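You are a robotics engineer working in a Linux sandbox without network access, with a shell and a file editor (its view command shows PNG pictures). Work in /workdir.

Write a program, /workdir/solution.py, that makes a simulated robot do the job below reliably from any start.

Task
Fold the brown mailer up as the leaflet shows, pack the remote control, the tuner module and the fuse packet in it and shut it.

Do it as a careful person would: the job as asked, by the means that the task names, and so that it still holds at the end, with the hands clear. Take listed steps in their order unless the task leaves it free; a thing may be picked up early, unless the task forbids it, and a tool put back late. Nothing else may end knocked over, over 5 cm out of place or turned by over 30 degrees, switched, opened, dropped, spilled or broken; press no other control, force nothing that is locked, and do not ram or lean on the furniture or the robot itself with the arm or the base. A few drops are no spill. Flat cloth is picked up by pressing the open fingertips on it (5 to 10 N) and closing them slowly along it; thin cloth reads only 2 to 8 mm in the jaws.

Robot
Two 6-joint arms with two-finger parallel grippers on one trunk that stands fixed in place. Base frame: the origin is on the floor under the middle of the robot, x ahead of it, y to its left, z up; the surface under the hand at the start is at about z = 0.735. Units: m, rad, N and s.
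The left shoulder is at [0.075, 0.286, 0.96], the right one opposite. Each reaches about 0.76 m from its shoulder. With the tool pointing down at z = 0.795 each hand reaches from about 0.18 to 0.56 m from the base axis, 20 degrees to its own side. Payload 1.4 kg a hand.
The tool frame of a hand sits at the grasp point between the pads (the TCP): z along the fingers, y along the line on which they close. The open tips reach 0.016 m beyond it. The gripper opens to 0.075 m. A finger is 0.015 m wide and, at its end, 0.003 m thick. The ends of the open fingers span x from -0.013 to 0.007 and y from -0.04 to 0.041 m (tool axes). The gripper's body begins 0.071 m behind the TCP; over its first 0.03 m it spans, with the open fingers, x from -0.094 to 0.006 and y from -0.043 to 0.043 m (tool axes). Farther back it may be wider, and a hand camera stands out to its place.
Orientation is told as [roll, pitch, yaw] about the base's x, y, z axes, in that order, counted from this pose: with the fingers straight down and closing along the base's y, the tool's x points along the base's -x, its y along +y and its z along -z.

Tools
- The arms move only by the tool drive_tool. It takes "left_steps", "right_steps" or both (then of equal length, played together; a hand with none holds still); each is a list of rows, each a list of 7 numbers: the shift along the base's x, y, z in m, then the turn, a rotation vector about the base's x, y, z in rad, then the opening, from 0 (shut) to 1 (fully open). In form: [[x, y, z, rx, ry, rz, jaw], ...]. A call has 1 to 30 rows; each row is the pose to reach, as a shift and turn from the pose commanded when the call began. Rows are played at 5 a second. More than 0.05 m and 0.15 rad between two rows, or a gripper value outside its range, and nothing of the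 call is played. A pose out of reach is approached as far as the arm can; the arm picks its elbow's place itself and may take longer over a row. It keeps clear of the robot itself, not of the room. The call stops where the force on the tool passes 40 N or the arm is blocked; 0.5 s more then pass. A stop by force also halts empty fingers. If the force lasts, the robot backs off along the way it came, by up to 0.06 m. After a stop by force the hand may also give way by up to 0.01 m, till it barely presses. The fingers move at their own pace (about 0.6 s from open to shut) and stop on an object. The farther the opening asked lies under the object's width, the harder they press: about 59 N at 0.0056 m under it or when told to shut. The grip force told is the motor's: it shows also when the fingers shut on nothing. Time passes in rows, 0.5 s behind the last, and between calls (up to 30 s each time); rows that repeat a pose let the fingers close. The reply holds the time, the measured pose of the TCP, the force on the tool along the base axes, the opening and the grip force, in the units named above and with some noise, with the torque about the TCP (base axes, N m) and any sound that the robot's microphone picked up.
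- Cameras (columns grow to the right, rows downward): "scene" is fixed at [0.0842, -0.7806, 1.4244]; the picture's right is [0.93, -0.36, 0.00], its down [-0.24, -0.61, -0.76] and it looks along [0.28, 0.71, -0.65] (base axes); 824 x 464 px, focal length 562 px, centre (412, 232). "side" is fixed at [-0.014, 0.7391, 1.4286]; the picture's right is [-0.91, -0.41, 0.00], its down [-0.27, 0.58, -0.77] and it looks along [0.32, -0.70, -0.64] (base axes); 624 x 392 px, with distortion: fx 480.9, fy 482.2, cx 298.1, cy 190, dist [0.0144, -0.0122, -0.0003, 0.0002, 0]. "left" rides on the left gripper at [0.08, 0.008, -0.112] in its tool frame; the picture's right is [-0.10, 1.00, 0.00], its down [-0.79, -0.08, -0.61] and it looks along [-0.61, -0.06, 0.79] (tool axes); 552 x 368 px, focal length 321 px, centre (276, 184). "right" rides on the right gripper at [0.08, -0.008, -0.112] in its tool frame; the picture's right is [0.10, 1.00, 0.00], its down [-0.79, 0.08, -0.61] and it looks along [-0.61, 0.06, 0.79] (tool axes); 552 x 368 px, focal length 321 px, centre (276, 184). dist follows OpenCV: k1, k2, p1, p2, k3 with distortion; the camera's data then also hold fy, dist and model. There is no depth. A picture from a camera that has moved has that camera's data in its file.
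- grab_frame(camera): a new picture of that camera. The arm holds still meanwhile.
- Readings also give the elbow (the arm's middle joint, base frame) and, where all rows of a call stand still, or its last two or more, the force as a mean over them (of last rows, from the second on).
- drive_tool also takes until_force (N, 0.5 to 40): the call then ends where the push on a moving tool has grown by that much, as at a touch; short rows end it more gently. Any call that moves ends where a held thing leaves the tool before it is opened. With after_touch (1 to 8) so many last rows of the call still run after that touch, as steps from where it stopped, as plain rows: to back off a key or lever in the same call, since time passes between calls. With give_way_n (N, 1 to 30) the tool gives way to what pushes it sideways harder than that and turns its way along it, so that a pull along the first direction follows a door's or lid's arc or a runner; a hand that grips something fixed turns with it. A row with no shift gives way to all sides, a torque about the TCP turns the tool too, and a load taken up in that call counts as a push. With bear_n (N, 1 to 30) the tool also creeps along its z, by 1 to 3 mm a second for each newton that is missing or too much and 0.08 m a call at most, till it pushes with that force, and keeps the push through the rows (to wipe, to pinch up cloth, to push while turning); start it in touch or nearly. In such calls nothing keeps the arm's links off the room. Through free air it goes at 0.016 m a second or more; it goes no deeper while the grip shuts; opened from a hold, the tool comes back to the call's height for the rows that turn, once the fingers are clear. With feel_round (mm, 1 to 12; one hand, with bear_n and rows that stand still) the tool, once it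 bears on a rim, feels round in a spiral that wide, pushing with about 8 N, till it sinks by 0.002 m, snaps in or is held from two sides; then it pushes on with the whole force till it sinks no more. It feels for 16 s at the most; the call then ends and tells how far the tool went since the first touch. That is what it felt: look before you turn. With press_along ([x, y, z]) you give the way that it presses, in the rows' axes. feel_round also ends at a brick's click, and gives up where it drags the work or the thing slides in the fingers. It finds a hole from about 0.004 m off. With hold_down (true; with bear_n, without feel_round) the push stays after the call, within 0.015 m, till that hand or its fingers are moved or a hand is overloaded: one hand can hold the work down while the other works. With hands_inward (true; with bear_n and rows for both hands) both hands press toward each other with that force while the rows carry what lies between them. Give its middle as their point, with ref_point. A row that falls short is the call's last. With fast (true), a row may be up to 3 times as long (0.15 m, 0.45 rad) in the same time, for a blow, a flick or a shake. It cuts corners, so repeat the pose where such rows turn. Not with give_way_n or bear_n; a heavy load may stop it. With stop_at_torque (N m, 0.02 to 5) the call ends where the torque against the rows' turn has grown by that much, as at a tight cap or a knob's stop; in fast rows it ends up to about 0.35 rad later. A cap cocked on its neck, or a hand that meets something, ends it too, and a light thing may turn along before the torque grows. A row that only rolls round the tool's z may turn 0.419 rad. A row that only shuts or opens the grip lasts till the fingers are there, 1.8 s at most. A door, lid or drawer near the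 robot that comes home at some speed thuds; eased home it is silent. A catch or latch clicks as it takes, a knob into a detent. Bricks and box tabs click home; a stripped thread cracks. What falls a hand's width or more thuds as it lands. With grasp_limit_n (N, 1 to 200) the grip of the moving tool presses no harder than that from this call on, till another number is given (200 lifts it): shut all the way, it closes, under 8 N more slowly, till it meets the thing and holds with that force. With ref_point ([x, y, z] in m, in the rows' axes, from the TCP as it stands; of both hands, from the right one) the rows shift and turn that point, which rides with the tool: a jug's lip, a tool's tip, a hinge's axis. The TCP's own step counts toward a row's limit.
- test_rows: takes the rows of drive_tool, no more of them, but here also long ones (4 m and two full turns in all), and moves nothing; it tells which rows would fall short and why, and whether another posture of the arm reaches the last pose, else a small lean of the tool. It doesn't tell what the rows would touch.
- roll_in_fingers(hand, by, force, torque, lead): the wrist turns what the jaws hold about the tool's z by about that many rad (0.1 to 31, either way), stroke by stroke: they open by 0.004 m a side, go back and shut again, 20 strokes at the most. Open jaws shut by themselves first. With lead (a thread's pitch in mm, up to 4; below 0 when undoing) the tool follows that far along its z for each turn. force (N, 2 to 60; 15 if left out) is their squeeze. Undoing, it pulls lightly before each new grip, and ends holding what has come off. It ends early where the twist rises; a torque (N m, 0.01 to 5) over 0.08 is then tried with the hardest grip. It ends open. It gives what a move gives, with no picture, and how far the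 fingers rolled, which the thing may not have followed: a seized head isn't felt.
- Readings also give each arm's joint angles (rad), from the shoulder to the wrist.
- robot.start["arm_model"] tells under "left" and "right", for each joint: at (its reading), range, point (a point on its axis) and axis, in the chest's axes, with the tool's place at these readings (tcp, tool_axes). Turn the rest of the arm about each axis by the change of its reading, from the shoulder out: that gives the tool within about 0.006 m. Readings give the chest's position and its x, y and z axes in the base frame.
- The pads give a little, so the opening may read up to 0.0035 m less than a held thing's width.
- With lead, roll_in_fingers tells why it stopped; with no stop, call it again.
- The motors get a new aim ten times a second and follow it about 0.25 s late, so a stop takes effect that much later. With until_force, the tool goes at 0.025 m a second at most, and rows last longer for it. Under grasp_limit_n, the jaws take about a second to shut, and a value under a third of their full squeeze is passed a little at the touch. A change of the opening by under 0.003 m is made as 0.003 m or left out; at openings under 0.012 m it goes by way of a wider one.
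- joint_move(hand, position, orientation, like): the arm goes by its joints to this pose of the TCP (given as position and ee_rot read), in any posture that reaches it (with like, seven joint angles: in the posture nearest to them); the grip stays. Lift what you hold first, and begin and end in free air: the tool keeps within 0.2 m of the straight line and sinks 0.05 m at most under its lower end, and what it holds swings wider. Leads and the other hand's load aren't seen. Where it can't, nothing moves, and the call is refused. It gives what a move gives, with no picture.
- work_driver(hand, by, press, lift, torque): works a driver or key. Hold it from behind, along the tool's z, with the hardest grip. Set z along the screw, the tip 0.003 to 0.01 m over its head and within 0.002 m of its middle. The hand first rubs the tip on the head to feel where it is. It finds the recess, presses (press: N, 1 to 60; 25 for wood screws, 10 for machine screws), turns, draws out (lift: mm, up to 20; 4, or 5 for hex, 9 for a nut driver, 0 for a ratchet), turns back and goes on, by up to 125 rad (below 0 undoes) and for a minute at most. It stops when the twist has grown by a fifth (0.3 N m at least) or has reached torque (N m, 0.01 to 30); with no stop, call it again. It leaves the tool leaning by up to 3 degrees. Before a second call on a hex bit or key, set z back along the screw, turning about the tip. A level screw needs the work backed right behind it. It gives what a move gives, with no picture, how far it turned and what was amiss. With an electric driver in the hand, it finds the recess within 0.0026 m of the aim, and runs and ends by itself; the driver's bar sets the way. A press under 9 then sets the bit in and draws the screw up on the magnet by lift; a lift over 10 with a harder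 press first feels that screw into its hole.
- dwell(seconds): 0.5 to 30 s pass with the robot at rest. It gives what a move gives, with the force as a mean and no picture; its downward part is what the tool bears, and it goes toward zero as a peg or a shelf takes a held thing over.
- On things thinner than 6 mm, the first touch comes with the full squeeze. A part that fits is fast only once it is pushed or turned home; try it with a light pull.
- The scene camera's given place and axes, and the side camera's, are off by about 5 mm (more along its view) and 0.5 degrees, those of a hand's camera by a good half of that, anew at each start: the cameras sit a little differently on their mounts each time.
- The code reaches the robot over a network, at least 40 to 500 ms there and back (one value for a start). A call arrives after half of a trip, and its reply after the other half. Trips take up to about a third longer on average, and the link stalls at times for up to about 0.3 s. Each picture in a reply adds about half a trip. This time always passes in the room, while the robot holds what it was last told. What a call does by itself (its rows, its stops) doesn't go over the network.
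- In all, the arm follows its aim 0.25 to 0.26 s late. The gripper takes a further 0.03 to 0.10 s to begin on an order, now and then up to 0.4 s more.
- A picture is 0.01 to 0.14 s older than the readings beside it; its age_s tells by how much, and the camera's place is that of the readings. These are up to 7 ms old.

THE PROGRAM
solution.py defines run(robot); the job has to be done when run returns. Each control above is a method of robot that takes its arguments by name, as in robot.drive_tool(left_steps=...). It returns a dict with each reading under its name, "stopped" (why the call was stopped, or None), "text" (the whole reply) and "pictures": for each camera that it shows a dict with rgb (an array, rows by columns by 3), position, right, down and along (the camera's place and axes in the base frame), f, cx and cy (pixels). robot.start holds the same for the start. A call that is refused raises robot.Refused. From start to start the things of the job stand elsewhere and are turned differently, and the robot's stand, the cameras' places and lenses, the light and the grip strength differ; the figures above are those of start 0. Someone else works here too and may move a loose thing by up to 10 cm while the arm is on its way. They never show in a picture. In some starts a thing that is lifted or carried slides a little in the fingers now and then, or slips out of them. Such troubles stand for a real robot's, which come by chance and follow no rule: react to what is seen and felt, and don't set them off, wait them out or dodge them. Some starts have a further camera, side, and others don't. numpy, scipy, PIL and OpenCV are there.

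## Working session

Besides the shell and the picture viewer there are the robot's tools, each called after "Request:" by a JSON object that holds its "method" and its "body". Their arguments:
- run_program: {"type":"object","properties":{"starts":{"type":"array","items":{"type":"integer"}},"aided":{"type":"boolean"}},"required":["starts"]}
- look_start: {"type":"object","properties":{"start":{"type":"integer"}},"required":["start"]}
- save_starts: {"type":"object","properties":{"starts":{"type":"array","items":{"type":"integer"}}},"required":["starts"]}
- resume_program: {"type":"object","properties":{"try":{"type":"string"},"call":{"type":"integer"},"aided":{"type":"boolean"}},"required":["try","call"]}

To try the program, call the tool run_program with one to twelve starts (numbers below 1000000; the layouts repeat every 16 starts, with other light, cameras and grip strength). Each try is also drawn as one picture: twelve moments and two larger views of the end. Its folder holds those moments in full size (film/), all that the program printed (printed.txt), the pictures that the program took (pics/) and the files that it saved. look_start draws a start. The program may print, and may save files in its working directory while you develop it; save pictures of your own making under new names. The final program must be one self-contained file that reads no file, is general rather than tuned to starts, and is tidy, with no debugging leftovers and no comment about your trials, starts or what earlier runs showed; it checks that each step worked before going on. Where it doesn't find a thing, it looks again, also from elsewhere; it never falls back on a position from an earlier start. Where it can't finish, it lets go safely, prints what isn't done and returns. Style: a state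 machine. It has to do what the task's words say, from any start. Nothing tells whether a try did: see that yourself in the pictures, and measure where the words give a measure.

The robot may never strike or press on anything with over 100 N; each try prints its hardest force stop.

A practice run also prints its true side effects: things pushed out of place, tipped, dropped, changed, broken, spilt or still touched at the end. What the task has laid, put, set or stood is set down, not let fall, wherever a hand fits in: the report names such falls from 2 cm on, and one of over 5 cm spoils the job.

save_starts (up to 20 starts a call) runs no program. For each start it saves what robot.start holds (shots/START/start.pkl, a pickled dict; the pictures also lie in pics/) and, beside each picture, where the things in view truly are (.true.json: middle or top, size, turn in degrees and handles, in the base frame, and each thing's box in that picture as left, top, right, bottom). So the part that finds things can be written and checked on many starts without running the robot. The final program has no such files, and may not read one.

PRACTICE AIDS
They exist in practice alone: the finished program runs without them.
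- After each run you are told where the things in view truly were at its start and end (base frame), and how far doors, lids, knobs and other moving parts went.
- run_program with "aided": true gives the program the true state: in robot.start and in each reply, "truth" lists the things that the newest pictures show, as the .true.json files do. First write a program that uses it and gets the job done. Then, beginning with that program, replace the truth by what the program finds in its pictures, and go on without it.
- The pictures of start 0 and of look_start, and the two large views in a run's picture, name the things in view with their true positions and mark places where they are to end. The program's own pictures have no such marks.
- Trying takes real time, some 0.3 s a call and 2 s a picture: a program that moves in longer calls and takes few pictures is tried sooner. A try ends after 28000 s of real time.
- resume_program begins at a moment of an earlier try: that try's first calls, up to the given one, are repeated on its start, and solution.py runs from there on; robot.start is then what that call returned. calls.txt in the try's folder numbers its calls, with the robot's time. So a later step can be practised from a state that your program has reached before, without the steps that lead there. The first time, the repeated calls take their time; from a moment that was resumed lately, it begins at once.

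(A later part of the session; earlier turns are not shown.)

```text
truly, parts that move: brown mailer left front ear turns from 90 (shut) to 0 (open) degrees: -0 at the start, -1.3 to 172 on the way, 89.5 at the end; brown mailer right front ear turns from 90 (shut) to 0 (open) degrees: -0 at the start, -1.3 to 172 on the way, 89.5 at the end; brown mailer right inner wall turns from 90 (shut) to 0 (open) degrees: -0 at the start, -0 to 123.9 on the way, 89.5 at the end; brown mailer right wall top turns from 90 (shut) to 0 (open) degrees: -0 at the start, -0.1 to 91.4 on the way, 89.9 at the end; brown mailer front wall turns from 90 (shut) to 0 (open) degrees: 0 at the start, 0 to 135.1 on the way, 89.3 at the end; brown mailer left outer wall turns from 90 (shut) to 0 (open) degrees: 0 at the start, 0 to 90.4 on the way, 89.6 at the end; brown mailer left wall top turns from 90 (shut) to 0 (open) degrees: -0 at the start, -0.1 to 90.1 on the way, 89 at the end; brown mailer right outer wall turns from 90 (shut) to 0 (open) degrees: 0 at the start, 0 to 90.4 on the way, 89.6 at the end

start 315: the program ran to its end; ended at 582 s after 340 calls; force stops 0; side effects: none; picture: runs/044_start315/film.png
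truly, at the start (base frame, m): brown mailer middle [0.361, -0.005, 0.747], turned -89.0 degrees; remote control middle [0.348, 0.371, 0.754], turned 121.0 degrees; brown mailer inside top [0.365, -0.004, 0.749], turned -89.0 degrees; tuner module middle [0.524, -0.369, 0.754], turned 142.0 degrees; fuse packet middle [0.392, -0.407, 0.754], turned 145.0 degrees; brown mailer left outer wall middle [0.359, 0.129, 0.747], turned to 0.0 degrees (shut 90.0, open 0.0); brown mailer left front ear middle [0.269, 0.115, 0.747], turned to -0.0 degrees (shut 90.0, open 0.0); brown mailer left wall top middle [0.359, 0.168, 0.747], turned to -0.0 degrees (shut 90.0, open 0.0); brown mailer front wall middle [0.269, -0.005, 0.747], turned to 0.0 degrees (shut 90.0, open 0.0); brown mailer left inner wall middle [0.359, 0.207, 0.747], turned to -0.0 degrees (shut 90.0, open 0.0); brown mailer left back ear middle [0.45, 0.116, 0.747], turned to 0.0 degrees (shut 90.0, open 0.0); brown mailer back wall middle [0.453, -0.004, 0.747], turned to -0.0 degrees (shut 90.0, open 0.0); black work board middle [0.441, -0.004, 0.74], turned -89.0 degrees; brown mailer right front ear middle [0.271, -0.125, 0.747], turned to -0.0 degrees (shut 90.0, open 0.0); brown mailer right wall top middle [0.362, -0.177, 0.747], turned to -0.0 degrees (shut 90.0, open 0.0); brown mailer right outer wall middle [0.362, -0.138, 0.747], turned to 0.0 degrees (shut 90.0, open 0.0)
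truly, at the end (base frame, m): brown mailer middle [0.402, 0.007, 0.747], turned -86.0 degrees; brown mailer right wall top middle [0.408, -0.088, 0.818], turned to 90.5 degrees (shut 90.0, open 0.0); brown mailer left wall top middle [0.396, 0.102, 0.819], turned to 88.9 degrees (shut 90.0, open 0.0); brown mailer right outer wall middle [0.408, -0.091, 0.783], turned to 89.6 degrees (shut 90.0, open 0.0); brown mailer left outer wall middle [0.396, 0.105, 0.783], turned to 89.6 degrees (shut 90.0, open 0.0); brown mailer right lid wing middle [0.409, -0.079, 0.79], turned to 92.4 degrees (shut 90.0, open 0.0); brown mailer right inner wall middle [0.408, -0.084, 0.783], turned to 88.9 degrees (shut 90.0, open 0.0); brown mailer left inner wall middle [0.396, 0.098, 0.784], turned to 90.5 degrees (shut 90.0, open 0.0); brown mailer left lid wing middle [0.398, 0.092, 0.79], turned to 93.8 degrees (shut 90.0, open 0.0); brown mailer lid middle [0.402, 0.007, 0.816], turned to 91.4 degrees (shut 90.0, open 0.0); brown mailer front wall middle [0.345, 0.003, 0.783], turned to 89.3 degrees (shut 90.0, open 0.0); brown mailer tuck flap middle [0.348, 0.004, 0.782], turned to 88.3 degrees (shut 90.0, open 0.0); brown mailer back wall middle [0.458, 0.01, 0.783], turned to 91.0 degrees (shut 90.0, open 0.0); black work board middle [0.441, -0.004, 0.74], turned -89.0 degrees
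truly, parts that move: brown mailer left outer wall turns from 90 (shut) to 0 (open) degrees: 0 at the start, 0 to 90.4 on the way, 89.6 at the end; brown mailer left front ear turns from 90 (shut) to 0 (open) degrees: -0 at the start, -1.2 to 172 on the way, 89.5 at the end; brown mailer left wall top turns from 90 (shut) to 0 (open) degrees: -0 at the start, -0 to 89.8 on the way, 88.9 at the end; brown mailer front wall turns from 90 (shut) to 0 (open) degrees: 0 at the start, 0 to 134.7 on the way, 89.3 at the end; brown mailer left inner wall turns from 90 (shut) to 0 (open) degrees: -0 at the start, -0 to 124.2 on the way, 90.5 at the end; brown mailer left back ear turns from 90 (shut) to 0 (open) degrees: 0 at the start, 0 to 172 on the way, 89.5 at the end; brown mailer back wall turns from 90 (shut) to 0 (open) degrees: -0 at the start, -0.3 to 91.1 on the way, 91 at the end; brown mailer right front ear turns from 90 (shut) to 0 (open) degrees: -0 at the start, -1.2 to 171.5 on the way, 89.5 at the end
packing the three things: the tuner module is not squarely in the jaws

start 316: the program ran to its end; ended at 561 s after 316 calls; force stops 0; side effects: none; picture: runs/044_start316/film.png
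truly, at the start (base frame, m): brown mailer middle [0.367, -0.02, 0.747], turned -90.0 degrees; remote control middle [0.41, 0.402, 0.754], turned 123.0 degrees; brown mailer inside top [0.371, -0.02, 0.749], turned -90.0 degrees; tuner module middle [0.517, -0.24, 0.754], turned 100.0 degrees; fuse packet middle [0.377, -0.439, 0.754], turned -29.0 degrees; brown mailer left front ear middle [0.276, 0.1, 0.747], turned to -0.0 degrees (shut 90.0, open 0.0); brown mailer left outer wall middle [0.367, 0.114, 0.747], turned to 0.0 degrees (shut 90.0, open 0.0); brown mailer left wall top middle [0.367, 0.153, 0.747], turned to -0.0 degrees (shut 90.0, open 0.0); brown mailer left inner wall middle [0.367, 0.191, 0.747], turned to -0.0 degrees (shut 90.0, open 0.0); brown mailer left back ear middle [0.458, 0.1, 0.747], turned to 0.0 degrees (shut 90.0, open 0.0); brown mailer front wall middle [0.275, -0.02, 0.747], turned to 0.0 degrees (shut 90.0, open 0.0); brown mailer right front ear middle [0.276, -0.14, 0.747], turned to -0.0 degrees (shut 90.0, open 0.0); brown mailer right outer wall middle [0.367, -0.154, 0.747], turned to 0.0 degrees (shut 90.0, open 0.0); brown mailer right wall top middle [0.367, -0.193, 0.747], turned to -0.0 degrees (shut 90.0, open 0.0); brown mailer right inner wall middle [0.367, -0.231, 0.747], turned to -0.0 degrees (shut 90.0, open 0.0); black work board middle [0.447, -0.02, 0.74], turned -90.0 degrees
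truly, at the end (base frame, m): brown mailer middle [0.391, -0.004, 0.747], turned -89.0 degrees; brown mailer right wall top middle [0.393, -0.099, 0.819], turned to 89.3 degrees (shut 90.0, open 0.0); brown mailer left wall top middle [0.39, 0.091, 0.819], turned to 88.4 degrees (shut 90.0, open 0.0); brown mailer right outer wall middle [0.393, -0.102, 0.783], turned to 89.6 degrees (shut 90.0, open 0.0); brown mailer left outer wall middle [0.39, 0.095, 0.783], turned to 89.6 degrees (shut 90.0, open 0.0); brown mailer right inner wall middle [0.393, -0.095, 0.784], turned to 90.1 degrees (shut 90.0, open 0.0); brown mailer left lid wing middle [0.392, 0.083, 0.79], turned to 90.6 degrees (shut 90.0, open 0.0); brown mailer left inner wall middle [0.39, 0.087, 0.784], turned to 91.0 degrees (shut 90.0, open 0.0); brown mailer lid middle [0.391, -0.004, 0.816], turned to 91.3 degrees (shut 90.0, open 0.0); brown mailer front wall middle [0.334, -0.005, 0.783], turned to 89.3 degrees (shut 90.0, open 0.0); brown mailer back wall middle [0.447, -0.003, 0.783], turned to 91.1 degrees (shut 90.0, open 0.0); black work board middle [0.447, -0.02, 0.74], turned -90.0 degrees
truly, parts that move: brown mailer left front ear turns from 90 (shut) to 0 (open) degrees: -0 at the start, -2.3 to 172 on the way, 89.5 at the end; brown mailer left outer wall turns from 90 (shut) to 0 (open) degrees: 0 at the start, 0 to 90.4 on the way, 89.6 at the end; brown mailer left wall top turns from 90 (shut) to 0 (open) degrees: -0 at the start, -0 to 90.2 on the way, 88.4 at the end; brown mailer left inner wall turns from 90 (shut) to 0 (open) degrees: -0 at the start, -0 to 124.2 on the way, 91 at the end; brown mailer left back ear turns from 90 (shut) to 0 (open) degrees: 0 at the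 start, 0 to 172 on the way, 89.5 at the end; brown mailer front wall turns from 90 (shut) to 0 (open) degrees: 0 at the start, 0 to 135.8 on the way, 89.3 at the end; brown mailer right front ear turns from 90 (shut) to 0 (open) degrees: -0 at the start, -2.3 to 172 on the way, 89.5 at the end; brown mailer right outer wall turns from 90 (shut) to 0 (open) degrees: 0 at the start, 0 to 90.4 on the way, 89.6 at the end

start 317: the program ran to its end; ended at 679 s after 344 calls; force stops 0; side effects: none; picture: runs/044_start317/film.png
truly, at the start (base frame, m): brown mailer middle [0.361, -0.002, 0.747], turned -91.0 degrees; remote control middle [0.435, 0.416, 0.754], turned -142.0 degrees; brown mailer inside top [0.365, -0.002, 0.749], turned -91.0 degrees; tuner module middle [0.471, -0.368, 0.754], turned 106.0 degrees; fuse packet middle [0.304, -0.357, 0.754], turned 150.0 degrees; brown mailer left front ear middle [0.272, 0.119, 0.747], turned to -0.0 degrees (shut 90.0, open 0.0); brown mailer left outer wall middle [0.362, 0.132, 0.747], turned to 0.0 degrees (shut 90.0, open 0.0); brown mailer left wall top middle [0.363, 0.17, 0.747], turned to -0.0 degrees (shut 90.0, open 0.0); brown mailer left inner wall middle [0.363, 0.209, 0.747], turned to -0.0 degrees (shut 90.0, open 0.0); brown mailer front wall middle [0.269, -0.001, 0.747], turned to 0.0 degrees (shut 90.0, open 0.0); brown mailer left back ear middle [0.453, 0.117, 0.747], turned to 0.0 degrees (shut 90.0, open 0.0); black work board middle [0.441, -0.003, 0.74], turned -91.0 degrees; brown mailer back wall middle [0.453, -0.003, 0.747], turned to -0.0 degrees (shut 90.0, open 0.0); brown mailer right front ear middle [0.269, -0.122, 0.747], turned to -0.0 degrees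 (shut 90.0, open 0.0); brown mailer right wall top middle [0.359, -0.175, 0.747], turned to -0.0 degrees (shut 90.0, open 0.0); brown mailer right outer wall middle [0.359, -0.136, 0.747], turned to 0.0 degrees (shut 90.0, open 0.0)
truly, at the end (base frame, m): brown mailer middle [0.385, -0.007, 0.747], turned -90.0 degrees; brown mailer right wall top middle [0.385, -0.102, 0.819], turned to 89.0 degrees (shut 90.0, open 0.0); brown mailer left wall top middle [0.385, 0.088, 0.819], turned to 88.0 degrees (shut 90.0, open 0.0); brown mailer right outer wall middle [0.385, -0.105, 0.783], turned to 89.6 degrees (shut 90.0, open 0.0); brown mailer left outer wall middle [0.385, 0.092, 0.783], turned to 89.6 degrees (shut 90.0, open 0.0); brown mailer right inner wall middle [0.385, -0.098, 0.784], turned to 90.4 degrees (shut 90.0, open 0.0); brown mailer left inner wall middle [0.385, 0.085, 0.784], turned to 91.4 degrees (shut 90.0, open 0.0); brown mailer left lid wing middle [0.387, 0.079, 0.79], turned to 92.1 degrees (shut 90.0, open 0.0); brown mailer lid middle [0.385, -0.007, 0.816], turned to 91.4 degrees (shut 90.0, open 0.0); brown mailer front wall middle [0.328, -0.007, 0.783], turned to 89.3 degrees (shut 90.0, open 0.0); brown mailer back wall middle [0.441, -0.007, 0.783], turned to 91.1 degrees (shut 90.0, open 0.0); black work board middle [0.441, -0.003, 0.74], turned -91.0 degrees
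truly, parts that move: brown mailer left front ear turns from 90 (shut) to 0 (open) degrees: -0 at the start, -1.2 to 172 on the way, 89.5 at the end; brown mailer left outer wall turns from 90 (shut) to 0 (open) degrees: 0 at the start, 0 to 90.4 on the way, 89.6 at the end; brown mailer left wall top turns from 90 (shut) to 0 (open) degrees: -0 at the start, -0 to 90 on the way, 88 at the end; brown mailer left inner wall turns from 90 (shut) to 0 (open) degrees: -0 at the start, -0 to 124.2 on the way, 91.4 at the end; brown mailer front wall turns from 90 (shut) to 0 (open) degrees: 0 at the start, 0 to 134.8 on the way, 89.3 at the end; brown mailer left back ear turns from 90 (shut) to 0 (open) degrees: 0 at the start, 0 to 171.1 on the way, 89.5 at the end; brown mailer back wall turns from 90 (shut) to 0 (open) degrees: -0 at the start, -0.1 to 91.1 on the way, 91.1 at the end; brown mailer right front ear turns from 90 (shut) to 0 (open) degrees: -0 at the start, -1.2 to 172 on the way, 89.5 at the end
finding the mailer: the flat mailer was not seen clearly

start 318: the program ran to its end; ended at 739 s after 340 calls; force stops 0; side effects: none; picture: runs/044_start318/film.png
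truly, at the start (base frame, m): brown mailer middle [0.367, -0.07, 0.747], turned -90.0 degrees; remote control middle [0.37, 0.34, 0.754], turned 83.0 degrees; brown mailer inside top [0.371, -0.07, 0.749], turned -90.0 degrees; tuner module middle [0.579, -0.333, 0.754], turned -142.0 degrees; fuse packet middle [0.45, -0.409, 0.754], turned -147.0 degrees; brown mailer left wall top middle [0.367, 0.103, 0.747], turned to -0.0 degrees (shut 90.0, open 0.0); brown mailer left outer wall middle [0.367, 0.064, 0.747], turned to 0.0 degrees (shut 90.0, open 0.0); brown mailer left front ear middle [0.276, 0.05, 0.747], turned to -0.0 degrees (shut 90.0, open 0.0); brown mailer left inner wall middle [0.367, 0.141, 0.747], turned to -0.0 degrees (shut 90.0, open 0.0); brown mailer left back ear middle [0.458, 0.05, 0.747], turned to 0.0 degrees (shut 90.0, open 0.0); brown mailer front wall middle [0.275, -0.07, 0.747], turned to 0.0 degrees (shut 90.0, open 0.0); black work board middle [0.447, -0.07, 0.74], turned -90.0 degrees; brown mailer back wall middle [0.459, -0.07, 0.747], turned to -0.0 degrees (shut 90.0, open 0.0); brown mailer left lid wing middle [0.549, 0.043, 0.747], turned to 0.0 degrees (shut 90.0, open 0.0); brown mailer lid middle [0.549, -0.07, 0.747], turned to -0.0 degrees (shut 90.0, open 0.0); brown mailer right outer wall middle [0.367, -0.204, 0.747], turned to 0.0 degrees (shut 90.0, open 0.0)
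truly, at the end (base frame, m): brown mailer middle [0.384, -0.009, 0.747], turned -88.0 degrees; brown mailer right wall top middle [0.387, -0.104, 0.819], turned to 90.2 degrees (shut 90.0, open 0.0); brown mailer left wall top middle [0.382, 0.086, 0.819], turned to 88.4 degrees (shut 90.0, open 0.0); brown mailer right outer wall middle [0.387, -0.108, 0.783], turned to 89.6 degrees (shut 90.0, open 0.0); brown mailer left outer wall middle [0.382, 0.089, 0.783], turned to 89.6 degrees (shut 90.0, open 0.0); brown mailer right lid wing middle [0.388, -0.095, 0.79], turned to 92.0 degrees (shut 90.0, open 0.0); brown mailer right inner wall middle [0.387, -0.101, 0.784], turned to 89.2 degrees (shut 90.0, open 0.0); brown mailer left inner wall middle [0.382, 0.082, 0.784], turned to 91.0 degrees (shut 90.0, open 0.0); brown mailer left lid wing middle [0.384, 0.076, 0.79], turned to 94.1 degrees (shut 90.0, open 0.0); brown mailer lid middle [0.385, -0.009, 0.816], turned to 91.4 degrees (shut 90.0, open 0.0); brown mailer front wall middle [0.327, -0.011, 0.783], turned to 89.3 degrees (shut 90.0, open 0.0); black work board middle [0.447, -0.07, 0.74], turned -90.0 degrees; brown mailer back wall middle [0.44, -0.008, 0.783], turned to 91.0 degrees (shut 90.0, open 0.0)
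truly, parts that move: brown mailer left wall top turns from 90 (shut) to 0 (open) degrees: -0 at the start, -0 to 90.7 on the way, 88.4 at the end; brown mailer left outer wall turns from 90 (shut) to 0 (open) degrees: 0 at the start, -0.1 to 90.4 on the way, 89.6 at the end; brown mailer left front ear turns from 90 (shut) to 0 (open) degrees: -0 at the start, -1.1 to 172 on the way, 89.5 at the end; brown mailer left inner wall turns from 90 (shut) to 0 (open) degrees: -0 at the start, -0 to 125 on the way, 91 at the end; brown mailer left back ear turns from 90 (shut) to 0 (open) degrees: 0 at the start, 0 to 172 on the way, 89.5 at the end; brown mailer front wall turns from 90 (shut) to 0 (open) degrees: 0 at the start, 0 to 134.3 on the way, 89.3 at the end; brown mailer back wall turns from 90 (shut) to 0 (open) degrees: -0 at the start, -0.2 to 91.1 on the way, 91 at the end; brown mailer left lid wing turns from 90 (shut) to 0 (open) degrees: 0 at the start, -0.9 to 163.8 on the way, 94.1 at the end

start 319: the program ran to its end; ended at 570 s after 330 calls; force stops 1, the hardest at 40 N; side effects: none; picture: runs/044_start319/film.png
truly, at the start (base frame, m): brown mailer middle [0.412, 0.04, 0.747], turned -89.0 degrees; remote control middle [0.466, 0.417, 0.754], turned 109.0 degrees; brown mailer inside top [0.416, 0.04, 0.749], turned -89.0 degrees; tuner module middle [0.615, -0.301, 0.754], turned -157.0 degrees; fuse packet middle [0.444, -0.306, 0.754], turned -99.0 degrees; brown mailer right inner wall middle [0.414, -0.171, 0.747], turned to -0.0 degrees (shut 90.0, open 0.0); brown mailer right wall top middle [0.413, -0.133, 0.747], turned to -0.0 degrees (shut 90.0, open 0.0); brown mailer right outer wall middle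 [0.413, -0.094, 0.747], turned to 0.0 degrees (shut 90.0, open 0.0); brown mailer right front ear middle [0.322, -0.081, 0.747], turned to -0.0 degrees (shut 90.0, open 0.0); brown mailer left front ear middle [0.32, 0.159, 0.747], turned to -0.0 degrees (shut 90.0, open 0.0); brown mailer right back ear middle [0.503, -0.08, 0.747], turned to 0.0 degrees (shut 90.0, open 0.0); brown mailer front wall middle [0.32, 0.039, 0.747], turned to 0.0 degrees (shut 90.0, open 0.0); brown mailer left outer wall middle [0.41, 0.174, 0.747], turned to 0.0 degrees (shut 90.0, open 0.0); brown mailer left wall top middle [0.41, 0.213, 0.747], turned to -0.0 degrees (shut 90.0, open 0.0); brown mailer left inner wall middle [0.409, 0.251, 0.747], turned to -0.0 degrees (shut 90.0, open 0.0); brown mailer left back ear middle [0.501, 0.161, 0.747], turned to 0.0 degrees (shut 90.0, open 0.0)
truly, at the end (base frame, m): brown mailer middle [0.41, 0.002, 0.747], turned -90.0 degrees; brown mailer left wall top middle [0.41, 0.097, 0.819], turned to 89.2 degrees (shut 90.0, open 0.0); brown mailer right wall top middle [0.409, -0.093, 0.819], turned to 89.2 degrees (shut 90.0, open 0.0); brown mailer left outer wall middle [0.41, 0.1, 0.783], turned to 89.6 degrees (shut 90.0, open 0.0); brown mailer right outer wall middle [0.409, -0.097, 0.783], turned to 89.6 degrees (shut 90.0, open 0.0); brown mailer left lid wing middle [0.412, 0.088, 0.79], turned to 90.8 degrees (shut 90.0, open 0.0); brown mailer left inner wall middle [0.41, 0.093, 0.784], turned to 90.2 degrees (shut 90.0, open 0.0); brown mailer right inner wall middle [0.409, -0.09, 0.784], turned to 90.2 degrees (shut 90.0, open 0.0); brown mailer right lid wing middle [0.411, -0.083, 0.79], turned to 95.6 degrees (shut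 90.0, open 0.0); brown mailer lid middle [0.41, 0.002, 0.816], turned to 91.5 degrees (shut 90.0, open 0.0); brown mailer front wall middle [0.353, 0.002, 0.783], turned to 89.4 degrees (shut 90.0, open 0.0); brown mailer tuck flap middle [0.356, 0.002, 0.782], turned to 88.2 degrees (shut 90.0, open 0.0); brown mailer back wall middle [0.466, 0.002, 0.783], turned to 90.9 degrees (shut 90.0, open 0.0); black work board middle [0.492, 0.04, 0.74], turned -89.0 degrees
truly, parts that move: brown mailer right inner wall turns from 90 (shut) to 0 (open) degrees: -0 at the start, -0 to 124.3 on the way, 90.2 at the end; brown mailer right wall top turns from 90 (shut) to 0 (open) degrees: -0 at the start, -0.1 to 91.2 on the way, 89.2 at the end; brown mailer right outer wall turns from 90 (shut) to 0 (open) degrees: 0 at the start, -0.2 to 90.4 on the way, 89.6 at the end; brown mailer right front ear turns from 90 (shut) to 0 (open) degrees: -0 at the start, -1.4 to 172 on the way, 89.5 at the end; brown mailer left front ear turns from 90 (shut) to 0 (open) degrees: -0 at the start, -1.4 to 172 on the way, 89.5 at the end; brown mailer right back ear turns from 90 (shut) to 0 (open) degrees: 0 at the start, 0 to 172 on the way, 89.5 at the end; brown mailer front wall turns from 90 (shut) to 0 (open) degrees: 0 at the start, 0 to 135.2 on the way, 89.4 at the end; brown mailer left outer wall turns from 90 (shut) to 0 (open) degrees: 0 at the start, 0 to 90.4 on the way, 89.6 at the end

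start 321: the program ran to its end; ended at 747 s after 352 calls; force stops 0; side effects: none; picture: runs/044_start321/film.png
truly, at the start (base frame, m): brown mailer middle [0.409, -0.105, 0.747], turned -90.0 degrees; remote control middle [0.395, 0.272, 0.754], turned 8.0 degrees; brown mailer inside top [0.413, -0.105, 0.749], turned -90.0 degrees; tuner module middle [0.574, -0.333, 0.754], turned -23.0 degrees; fuse packet middle [0.409, -0.456, 0.754], turned 109.0 degrees; brown mailer left front ear middle [0.319, 0.016, 0.747], turned to -0.0 degrees (shut 90.0, open 0.0); brown mailer front wall middle [0.317, -0.104, 0.747], turned to 0.0 degrees (shut 90.0, open 0.0); brown mailer left outer wall middle [0.409, 0.029, 0.747], turned to 0.0 degrees (shut 90.0, open 0.0); brown mailer left wall top middle [0.409, 0.068, 0.747], turned to -0.0 degrees (shut 90.0, open 0.0); brown mailer left inner wall middle [0.41, 0.106, 0.747], turned to -0.0 degrees (shut 90.0, open 0.0); brown mailer left back ear middle [0.5, 0.015, 0.747], turned to 0.0 degrees (shut 90.0, open 0.0); brown mailer right front ear middle [0.318, -0.224, 0.747], turned to -0.0 degrees (shut 90.0, open 0.0); black work board middle [0.489, -0.105, 0.74], turned -90.0 degrees; brown mailer back wall middle [0.501, -0.105, 0.747], turned to -0.0 degrees (shut 90.0, open 0.0); brown mailer right outer wall middle [0.408, -0.239, 0.747], turned to 0.0 degrees (shut 90.0, open 0.0); brown mailer right inner wall middle [0.408, -0.316, 0.747], turned to -0.0 degrees (shut 90.0, open 0.0)
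truly, at the end (base frame, m): brown mailer middle [0.382, -0.045, 0.747], turned -88.0 degrees; brown mailer left wall top middle [0.379, 0.05, 0.819], turned to 89.2 degrees (shut 90.0, open 0.0); brown mailer right wall top middle [0.385, -0.14, 0.819], turned to 88.8 degrees (shut 90.0, open 0.0); brown mailer left outer wall middle [0.379, 0.053, 0.783], turned to 89.6 degrees (shut 90.0, open 0.0); brown mailer right outer wall middle [0.386, -0.144, 0.783], turned to 89.6 degrees (shut 90.0, open 0.0); brown mailer left lid wing middle [0.381, 0.041, 0.79], turned to 91.3 degrees (shut 90.0, open 0.0); brown mailer left inner wall middle [0.379, 0.046, 0.784], turned to 90.2 degrees (shut 90.0, open 0.0); brown mailer right lid wing middle [0.387, -0.131, 0.79], turned to 92.2 degrees (shut 90.0, open 0.0); brown mailer right inner wall middle [0.385, -0.137, 0.784], turned to 90.6 degrees (shut 90.0, open 0.0); brown mailer lid middle [0.382, -0.045, 0.816], turned to 91.4 degrees (shut 90.0, open 0.0); brown mailer front wall middle [0.325, -0.047, 0.783], turned to 89.3 degrees (shut 90.0, open 0.0); brown mailer back wall middle [0.438, -0.043, 0.783], turned to 91.1 degrees (shut 90.0, open 0.0); black work board middle [0.489, -0.105, 0.74], turned -90.0 degrees
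truly, parts that move: brown mailer left front ear turns from 90 (shut) to 0 (open) degrees: -0 at the start, -2.2 to 172 on the way, 89.5 at the end; brown mailer front wall turns from 90 (shut) to 0 (open) degrees: 0 at the start, 0 to 135.7 on the way, 89.3 at the end; brown mailer left outer wall turns from 90 (shut) to 0 (open) degrees: 0 at the start, 0 to 90.4 on the way, 89.6 at the end; brown mailer left wall top turns from 90 (shut) to 0 (open) degrees: -0 at the start, -0.1 to 90.9 on the way, 89.2 at the end; brown mailer left inner wall turns from 90 (shut) to 0 (open) degrees: -0 at the start, -0 to 123.8 on the way, 90.2 at the end; brown mailer left back ear turns from 90 (shut) to 0 (open) degrees: 0 at the start, 0 to 172 on the way, 89.5 at the end; brown mailer right front ear turns from 90 (shut) to 0 (open) degrees: -0 at the start, -2.2 to 172 on the way, 89.5 at the end; brown mailer back wall turns from 90 (shut) to 0 (open) degrees: -0 at the start, -0.2 to 91.1 on the way, 91.1 at the end

start 322: the program ran to its end; ended at 540 s after 267 calls; force stops 0; side effects: none; picture: runs/044_start322/film.png
truly, at the start (base frame, m): brown mailer middle [0.41, -0.087, 0.747], turned -89.0 degrees; remote control middle [0.469, 0.34, 0.754], turned -163.0 degrees; brown mailer inside top [0.414, -0.087, 0.749], turned -89.0 degrees; tuner module middle [0.599, -0.318, 0.754], turned 122.0 degrees; fuse packet middle [0.389, -0.507, 0.754], turned 56.0 degrees; brown mailer right front ear middle [0.321, -0.208, 0.747], turned to -0.0 degrees (shut 90.0, open 0.0); brown mailer left front ear middle [0.318, 0.032, 0.747], turned to -0.0 degrees (shut 90.0, open 0.0); brown mailer right wall top middle [0.412, -0.26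, 0.747], turned to -0.0 degrees (shut 90.0, open 0.0); brown mailer right inner wall middle [0.413, -0.298, 0.747], turned to -0.0 degrees (shut 90.0, open 0.0); brown mailer right outer wall middle [0.412, -0.221, 0.747], turned to 0.0 degrees (shut 90.0, open 0.0); brown mailer front wall middle [0.318, -0.088, 0.747], turned to 0.0 degrees (shut 90.0, open 0.0); brown mailer left outer wall middle [0.409, 0.047, 0.747], turned to 0.0 degrees (shut 90.0, open 0.0); brown mailer left wall top middle [0.408, 0.086, 0.747], turned to -0.0 degrees (shut 90.0, open 0.0); brown mailer left inner wall middle [0.408, 0.124, 0.747], turned to -0.0 degrees (shut 90.0, open 0.0); brown mailer right back ear middle [0.502, -0.206, 0.747], turned to 0.0 degrees (shut 90.0, open 0.0); brown mailer left back ear middle [0.499, 0.034, 0.747], turned to 0.0 degrees (shut 90.0, open 0.0)
truly, at the end (base frame, m): brown mailer middle [0.42, -0.046, 0.747], turned -90.0 degrees; remote control middle [0.469, 0.34, 0.754], turned -163.0 degrees; brown mailer inside top [0.424, -0.046, 0.749], turned -90.0 degrees; tuner module middle [0.599, -0.318, 0.754], turned 122.0 degrees; fuse packet middle [0.389, -0.507, 0.754], turned 56.0 degrees; brown mailer left lid wing middle [0.478, 0.067, 0.873], turned to 0.1 degrees (shut 90.0, open 0.0); brown mailer right lid wing middle [0.478, -0.16, 0.873], turned to -0.8 degrees (shut 90.0, open 0.0); brown mailer left wall top middle [0.42, 0.049, 0.818], turned to 90.4 degrees (shut 90.0, open 0.0); brown mailer right wall top middle [0.42, -0.142, 0.819], turned to 88.6 degrees (shut 90.0, open 0.0); brown mailer left outer wall middle [0.42, 0.052, 0.783], turned to 89.6 degrees (shut 90.0, open 0.0); brown mailer right outer wall middle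 [0.42, -0.145, 0.783], turned to 89.6 degrees (shut 90.0, open 0.0); brown mailer left inner wall middle [0.42, 0.045, 0.783], turned to 89.0 degrees (shut 90.0, open 0.0); brown mailer right inner wall middle [0.42, -0.138, 0.784], turned to 90.8 degrees (shut 90.0, open 0.0); brown mailer left back ear middle [0.452, 0.049, 0.782], turned to 89.5 degrees (shut 90.0, open 0.0); brown mailer right back ear middle [0.452, -0.141, 0.782], turned to 89.5 degrees (shut 90.0, open 0.0); brown mailer tuck flap middle [0.479, -0.046, 0.96], turned to 0.0 degrees (shut 90.0, open 0.0)
truly, parts that move: brown mailer right front ear turns from 90 (shut) to 0 (open) degrees: -0 at the start, -1.4 to 172 on the way, 89.5 at the end; brown mailer left front ear turns from 90 (shut) to 0 (open) degrees: -0 at the start, -1.4 to 172 on the way, 89.5 at the end; brown mailer right wall top turns from 90 (shut) to 0 (open) degrees: -0 at the start, -0 to 90.7 on the way, 88.6 at the end; brown mailer right inner wall turns from 90 (shut) to 0 (open) degrees: -0 at the start, -0 to 124.2 on the way, 90.8 at the end; brown mailer right outer wall turns from 90 (shut) to 0 (open) degrees: 0 at the start, 0 to 90.4 on the way, 89.6 at the end; brown mailer front wall turns from 90 (shut) to 0 (open) degrees: 0 at the start, 0 to 134.6 on the way, 89.5 at the end; brown mailer left outer wall turns from 90 (shut) to 0 (open) degrees: 0 at the start, -0.1 to 90.4 on the way, 89.6 at the end; brown mailer left wall top turns from 90 (shut) to 0 (open) degrees: -0 at the start, -0.1 to 90.4 on the way, 90.4 at the end
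locking the other side wall: stopped in row 1 (left hand): the arm was blocked (hand on something outside)
locking the other side wall: the jaws have missed the card
locking the other side wall: the jaws have missed the card
locking the other side wall: the jaws have missed the card
Not done: locking the other side wall; setting the tray straight; packing the three things; bending the lid's wings; bending the tuck flap; shutting the lid

start 323: the program ran to its end; ended at 641 s after 336 calls; force stops 0; side effects: none; picture: runs/044_start323/film.png
truly, at the start (base frame, m): brown mailer middle [0.362, 0.1, 0.747], turned -90.0 degrees; remote control middle [0.403, 0.491, 0.754], turned 94.0 degrees; brown mailer inside top [0.366, 0.1, 0.749], turned -90.0 degrees; tuner module middle [0.561, -0.256, 0.754], turned 95.0 degrees; fuse packet middle [0.282, -0.236, 0.754], turned 47.0 degrees; brown mailer right front ear middle [0.271, -0.02, 0.747], turned to -0.0 degrees (shut 90.0, open 0.0); brown mailer left outer wall middle [0.362, 0.234, 0.747], turned to 0.0 degrees (shut 90.0, open 0.0); brown mailer left front ear middle [0.271, 0.22, 0.747], turned to -0.0 degrees (shut 90.0, open 0.0); brown mailer left wall top middle [0.362, 0.273, 0.747], turned to -0.0 degrees (shut 90.0, open 0.0); brown mailer right outer wall middle [0.362, -0.034, 0.747], turned to 0.0 degrees (shut 90.0, open 0.0); brown mailer right wall top middle [0.362, -0.073, 0.747], turned to -0.0 degrees (shut 90.0, open 0.0); brown mailer left inner wall middle [0.362, 0.311, 0.747], turned to -0.0 degrees (shut 90.0, open 0.0); brown mailer right inner wall middle [0.362, -0.111, 0.747], turned to -0.0 degrees (shut 90.0, open 0.0); brown mailer left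 back ear middle [0.453, 0.22, 0.747], turned to 0.0 degrees (shut 90.0, open 0.0); brown mailer front wall middle [0.27, 0.1, 0.747], turned to 0.0 degrees (shut 90.0, open 0.0); brown mailer back wall middle [0.454, 0.1, 0.747], turned to -0.0 degrees (shut 90.0, open 0.0)
truly, at the end (base frame, m): brown mailer middle [0.38, 0.009, 0.747], turned -90.0 degrees; brown mailer left wall top middle [0.381, 0.104, 0.819], turned to 89.5 degrees (shut 90.0, open 0.0); brown mailer right wall top middle [0.379, -0.087, 0.819], turned to 88.5 degrees (shut 90.0, open 0.0); brown mailer left outer wall middle [0.381, 0.107, 0.783], turned to 89.6 degrees (shut 90.0, open 0.0); brown mailer right outer wall middle [0.379, -0.09, 0.783], turned to 89.6 degrees (shut 90.0, open 0.0); brown mailer left lid wing middle [0.382, 0.094, 0.79], turned to 92.4 degrees (shut 90.0, open 0.0); brown mailer left inner wall middle [0.381, 0.1, 0.784], turned to 89.9 degrees (shut 90.0, open 0.0); brown mailer right inner wall middle [0.379, -0.083, 0.784], turned to 90.9 degrees (shut 90.0, open 0.0); brown mailer right lid wing middle [0.381, -0.077, 0.79], turned to 92.8 degrees (shut 90.0, open 0.0); black work board middle [0.442, 0.1, 0.74], turned -90.0 degrees; brown mailer lid middle [0.38, 0.008, 0.816], turned to 91.3 degrees (shut 90.0, open 0.0); brown mailer front wall middle [0.323, 0.009, 0.783], turned to 89.3 degrees (shut 90.0, open 0.0); brown mailer back wall middle [0.436, 0.008, 0.783], turned to 91.1 degrees (shut 90.0, open 0.0)
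truly, parts that move: brown mailer right front ear turns from 90 (shut) to 0 (open) degrees: -0 at the start, -2.2 to 172 on the way, 89.5 at the end; brown mailer left outer wall turns from 90 (shut) to 0 (open) degrees: 0 at the start, -0.3 to 90.4 on the way, 89.6 at the end; brown mailer left front ear turns from 90 (shut) to 0 (open) degrees: -0 at the start, -2.2 to 172 on the way, 89.5 at the end; brown mailer left wall top turns from 90 (shut) to 0 (open) degrees: -0 at the start, -0 to 91.3 on the way, 89.5 at the end; brown mailer right outer wall turns from 90 (shut) to 0 (open) degrees: 0 at the start, 0 to 90.4 on the way, 89.6 at the end; brown mailer right wall top turns from 90 (shut) to 0 (open) degrees: -0 at the start, -0 to 90.3 on the way, 88.5 at the end; brown mailer left inner wall turns from 90 (shut) to 0 (open) degrees: -0 at the start, -0 to 124 on the way, 89.9 at the end; brown mailer right inner wall turns from 90 (shut) to 0 (open) degrees: -0 at the start, -0 to 124 on the way, 90.9 at the end

start 326: the program ran to its end; ended at 689 s after 356 calls; force stops 0; side effects: none; picture: runs/044_start326/film.png
truly, at the start (base frame, m): brown mailer middle [0.31, -0.045, 0.747], turned -91.0 degrees; remote control middle [0.323, 0.356, 0.754], turned -44.0 degrees; brown mailer inside top [0.314, -0.045, 0.749], turned -91.0 degrees; tuner module middle [0.469, -0.282, 0.754], turned -169.0 degrees; fuse packet middle [0.266, -0.371, 0.754], turned -103.0 degrees; brown mailer left outer wall middle [0.312, 0.089, 0.747], turned to 0.0 degrees (shut 90.0, open 0.0); brown mailer left front ear middle [0.221, 0.077, 0.747], turned to -0.0 degrees (shut 90.0, open 0.0); brown mailer left wall top middle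 [0.313, 0.128, 0.747], turned to -0.0 degrees (shut 90.0, open 0.0); brown mailer left inner wall middle [0.313, 0.166, 0.747], turned to -0.0 degrees (shut 90.0, open 0.0); brown mailer right inner wall middle [0.307, -0.256, 0.747], turned to -0.0 degrees (shut 90.0, open 0.0); brown mailer right wall top middle [0.307, -0.218, 0.747], turned to -0.0 degrees (shut 90.0, open 0.0); brown mailer right outer wall middle [0.308, -0.179, 0.747], turned to 0.0 degrees (shut 90.0, open 0.0); brown mailer left back ear middle [0.402, 0.074, 0.747], turned to 0.0 degrees (shut 90.0, open 0.0); brown mailer front wall middle [0.218, -0.044, 0.747], turned to 0.0 degrees (shut 90.0, open 0.0); brown mailer right back ear middle [0.399, -0.167, 0.747], turned to 0.0 degrees (shut 90.0, open 0.0); brown mailer right front ear middle [0.217, -0.164, 0.747], turned to -0.0 degrees (shut 90.0, open 0.0)
truly, at the end (base frame, m): brown mailer middle [0.422, 0.003, 0.747], turned -92.0 degrees; brown mailer right wall top middle [0.419, -0.093, 0.819], turned to 89.8 degrees (shut 90.0, open 0.0); brown mailer left wall top middle [0.425, 0.098, 0.819], turned to 88.9 degrees (shut 90.0, open 0.0); brown mailer right outer wall middle [0.419, -0.096, 0.783], turned to 89.6 degrees (shut 90.0, open 0.0); brown mailer left outer wall middle [0.425, 0.101, 0.783], turned to 89.6 degrees (shut 90.0, open 0.0); brown mailer right inner wall middle [0.419, -0.089, 0.784], turned to 89.6 degrees (shut 90.0, open 0.0); brown mailer right lid wing middle [0.421, -0.082, 0.79], turned to 95.6 degrees (shut 90.0, open 0.0); brown mailer left inner wall middle [0.424, 0.094, 0.784], turned to 90.5 degrees (shut 90.0, open 0.0); brown mailer left lid wing middle [0.426, 0.087, 0.79], turned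 to 95.4 degrees (shut 90.0, open 0.0); black work board middle [0.39, -0.046, 0.74], turned -91.0 degrees; brown mailer lid middle [0.422, 0.003, 0.816], turned to 91.4 degrees (shut 90.0, open 0.0); brown mailer front wall middle [0.365, 0.004, 0.783], turned to 89.3 degrees (shut 90.0, open 0.0); brown mailer back wall middle [0.477, 0.001, 0.783], turned to 91.0 degrees (shut 90.0, open 0.0)
truly, parts that move: brown mailer left outer wall turns from 90 (shut) to 0 (open) degrees: 0 at the start, -0.1 to 90.4 on the way, 89.6 at the end; brown mailer left front ear turns from 90 (shut) to 0 (open) degrees: -0 at the start, -3.4 to 172 on the way, 89.5 at the end; brown mailer left wall top turns from 90 (shut) to 0 (open) degrees: -0 at the start, -0 to 90.8 on the way, 88.9 at the end; brown mailer left inner wall turns from 90 (shut) to 0 (open) degrees: -0 at the start, -0 to 124 on the way, 90.5 at the end; brown mailer right inner wall turns from 90 (shut) to 0 (open) degrees: -0 at the start, -0 to 123.7 on the way, 89.6 at the end; brown mailer right wall top turns from 90 (shut) to 0 (open) degrees: -0 at the start, -0 to 91.9 on the way, 89.8 at the end; brown mailer right outer wall turns from 90 (shut) to 0 (open) degrees: 0 at the start, -0.4 to 90.4 on the way, 89.6 at the end; brown mailer left back ear turns from 90 (shut) to 0 (open) degrees: 0 at the start, 0 to 172 on the way, 89.5 at the end
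packing the three things: the remote control is not squarely in the jaws
```

```bash
cd /workdir/dev; grep -n -B3 -A2 "blocked\|click" ../runs/044_start322/calls.txt | cut -c1-170 | tail -42; cat pp.py | cut -c1-250; grep -n -A3 "left the tool" ../runs/044_start312/calls.txt | cut -c1-200;  ls ../runs/044_start312/pics | tail -3
```

```text
"""pp.py RUNsSTART n ...: the program's pictures nearest before these picture numbers, one row each -> ../v.png"""
import sys,glob,cv2,numpy as np
d='../runs/'+sys.argv[1].replace('s','_start')+'/pics/';rows=[]
for n in sys.argv[2:]:
    row=[]
    for cam in('scene','left','right'):
        f=max((f for f in glob.glob(d+'*_'+cam+'.png') if int(f[len(d):].split('_')[0])<=int(n)));im=cv2.imread(f)
        im=cv2.resize(im[60:360,190:640] if cam=='scene' else im,(420,280),interpolation=cv2.INTER_AREA);im=np.clip(im*(215/np.percentile(im,97)),0,255).astype(np.uint8);cv2.putText(im,f[len(d):],(4,14),0,.5,(0,255,255),1);row.append(im)
    rows.append(np.hstack(row))
cv2.imwrite('../v.png',np.vstack(rows))
427_scene.png
428_side.json
428_side.png
```

```bash
cd /workdir/dev; cat things.py
```

```text
# ---------------------------------------------------------------- pictures of the things to pack
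THINGS = {"remote control": (0.041, 0.145, 0.013), "tuner module": (0.046, 0.082, 0.016),
          "fuse packet": (0.040, 0.062, 0.016)}
LAYER = 0.016


def match_top(views, name, centre, reach, cell, yaws, barred=()):
    """The place and yaw where a thing's top stands out best on all four sides, and how well it does."""
    width, length = (int(round(size / 2 / cell)) for size in THINGS[name][:2])
    band, n = 2 if cell > 0.002 else 3, int(np.hypot(*reach) / cell) + length + 4
    a, b = np.meshgrid(*[cell * np.arange(-n, n + 1)] * 2, indexing="ij")
    step, best = np.sign(np.arange(band, -band - 1, -1))[:, None] / band, (-1, centre, 0.0)
    maps, allowed = [], np.float32((np.abs(a) <= reach[0]) & (np.abs(b) <= reach[1]))
    for spot, radius in barred:
        allowed[np.hypot(centre[0] + a - spot[0], centre[1] + b - spot[1]) < radius] = 0
    for view in views:
        uv = view.project(centre + np.stack([a, b, 0 * a], -1))
        log, tint = view.sample(view.log, uv), view.sample(view.tint, uv) - view.grey
        if name == "fuse packet":
            value, suits = log[..., 2] - np.clip(tint, -0.6, 0.5), tint < -0.35
        else:
            value, suits = log[..., 1] - 2 * np.maximum(np.abs(tint - 0.03) - 0.16, 0), np.abs(tint - 0.05) < 0.25
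        maps.append(np.dstack([value, suits, view.sample(view.free, uv)]).astype(np.float32))
    for yaw in yaws:
        turn, sides, shown = cv2.getRotationMatrix2D((n, n), -np.degrees(yaw), 1), 0, 0
        for image in maps:
            value, suits, free = cv2.split(cv2.warpAffine(image, turn, a.shape))
            free = cv2.erode((free > 0.99).astype(np.float32), np.ones((2 * band + 1,) * 2))
            parts = []
            for axis, kernel, half, size in ((0, step, length, (2 * width - 1, 1)),
                                             (1, step.T, width, (1, 2 * length - 1))):
                drop = cv2.filter2D(value, -1, kernel)
                pair = np.array([cv2.blur(drop / (np.abs(drop) + 0.2) * free, size), cv2.blur(free, size)])
                parts += [np.roll(pair, -s * half, axis + 1) * np.float32([s, 1])[:, None, None] for s in (1, -1)]
            parts.append([cv2.blur(x, (2 * width - 1, 2 * length - 1)) for x in ((1.6 * suits - 0.8) * free, free)])
            sides, shown = sides + np.array(parts)[:, 0], shown + np.array(parts)[:, 1]
        sides = sides / (shown + 0.15)
        score = (sides.mean(0) + sides.min(0)) / 2 + cv2.warpAffine(allowed, turn, a.shape) - 1
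        i, j = np.unravel_index(score.argmax(), score.shape)
        if score[i, j] > best[0]:
            best = (score[i, j], centre + rz(yaw) @ [a[i, j], b[i, j], 0], yaw)
    return best


def find_thing(views, name, centre, reach, least=0.37, barred=()):
    """The middle of a thing's top and its yaw, or None; reach is along x and y, barred lists spots with a radius."""
    _, spot, yaw = match_top(views, name, centre, reach, 0.003, np.radians(np.arange(0, 180, 7.5)), barred)
    yaws = yaw + np.radians(np.arange(-7.5, 8, 1.5))
    score, spot, yaw = match_top(views, name, spot, (0.008, 0.008), 0.001, yaws)
    return (spot, yaw) if score > least else None
```

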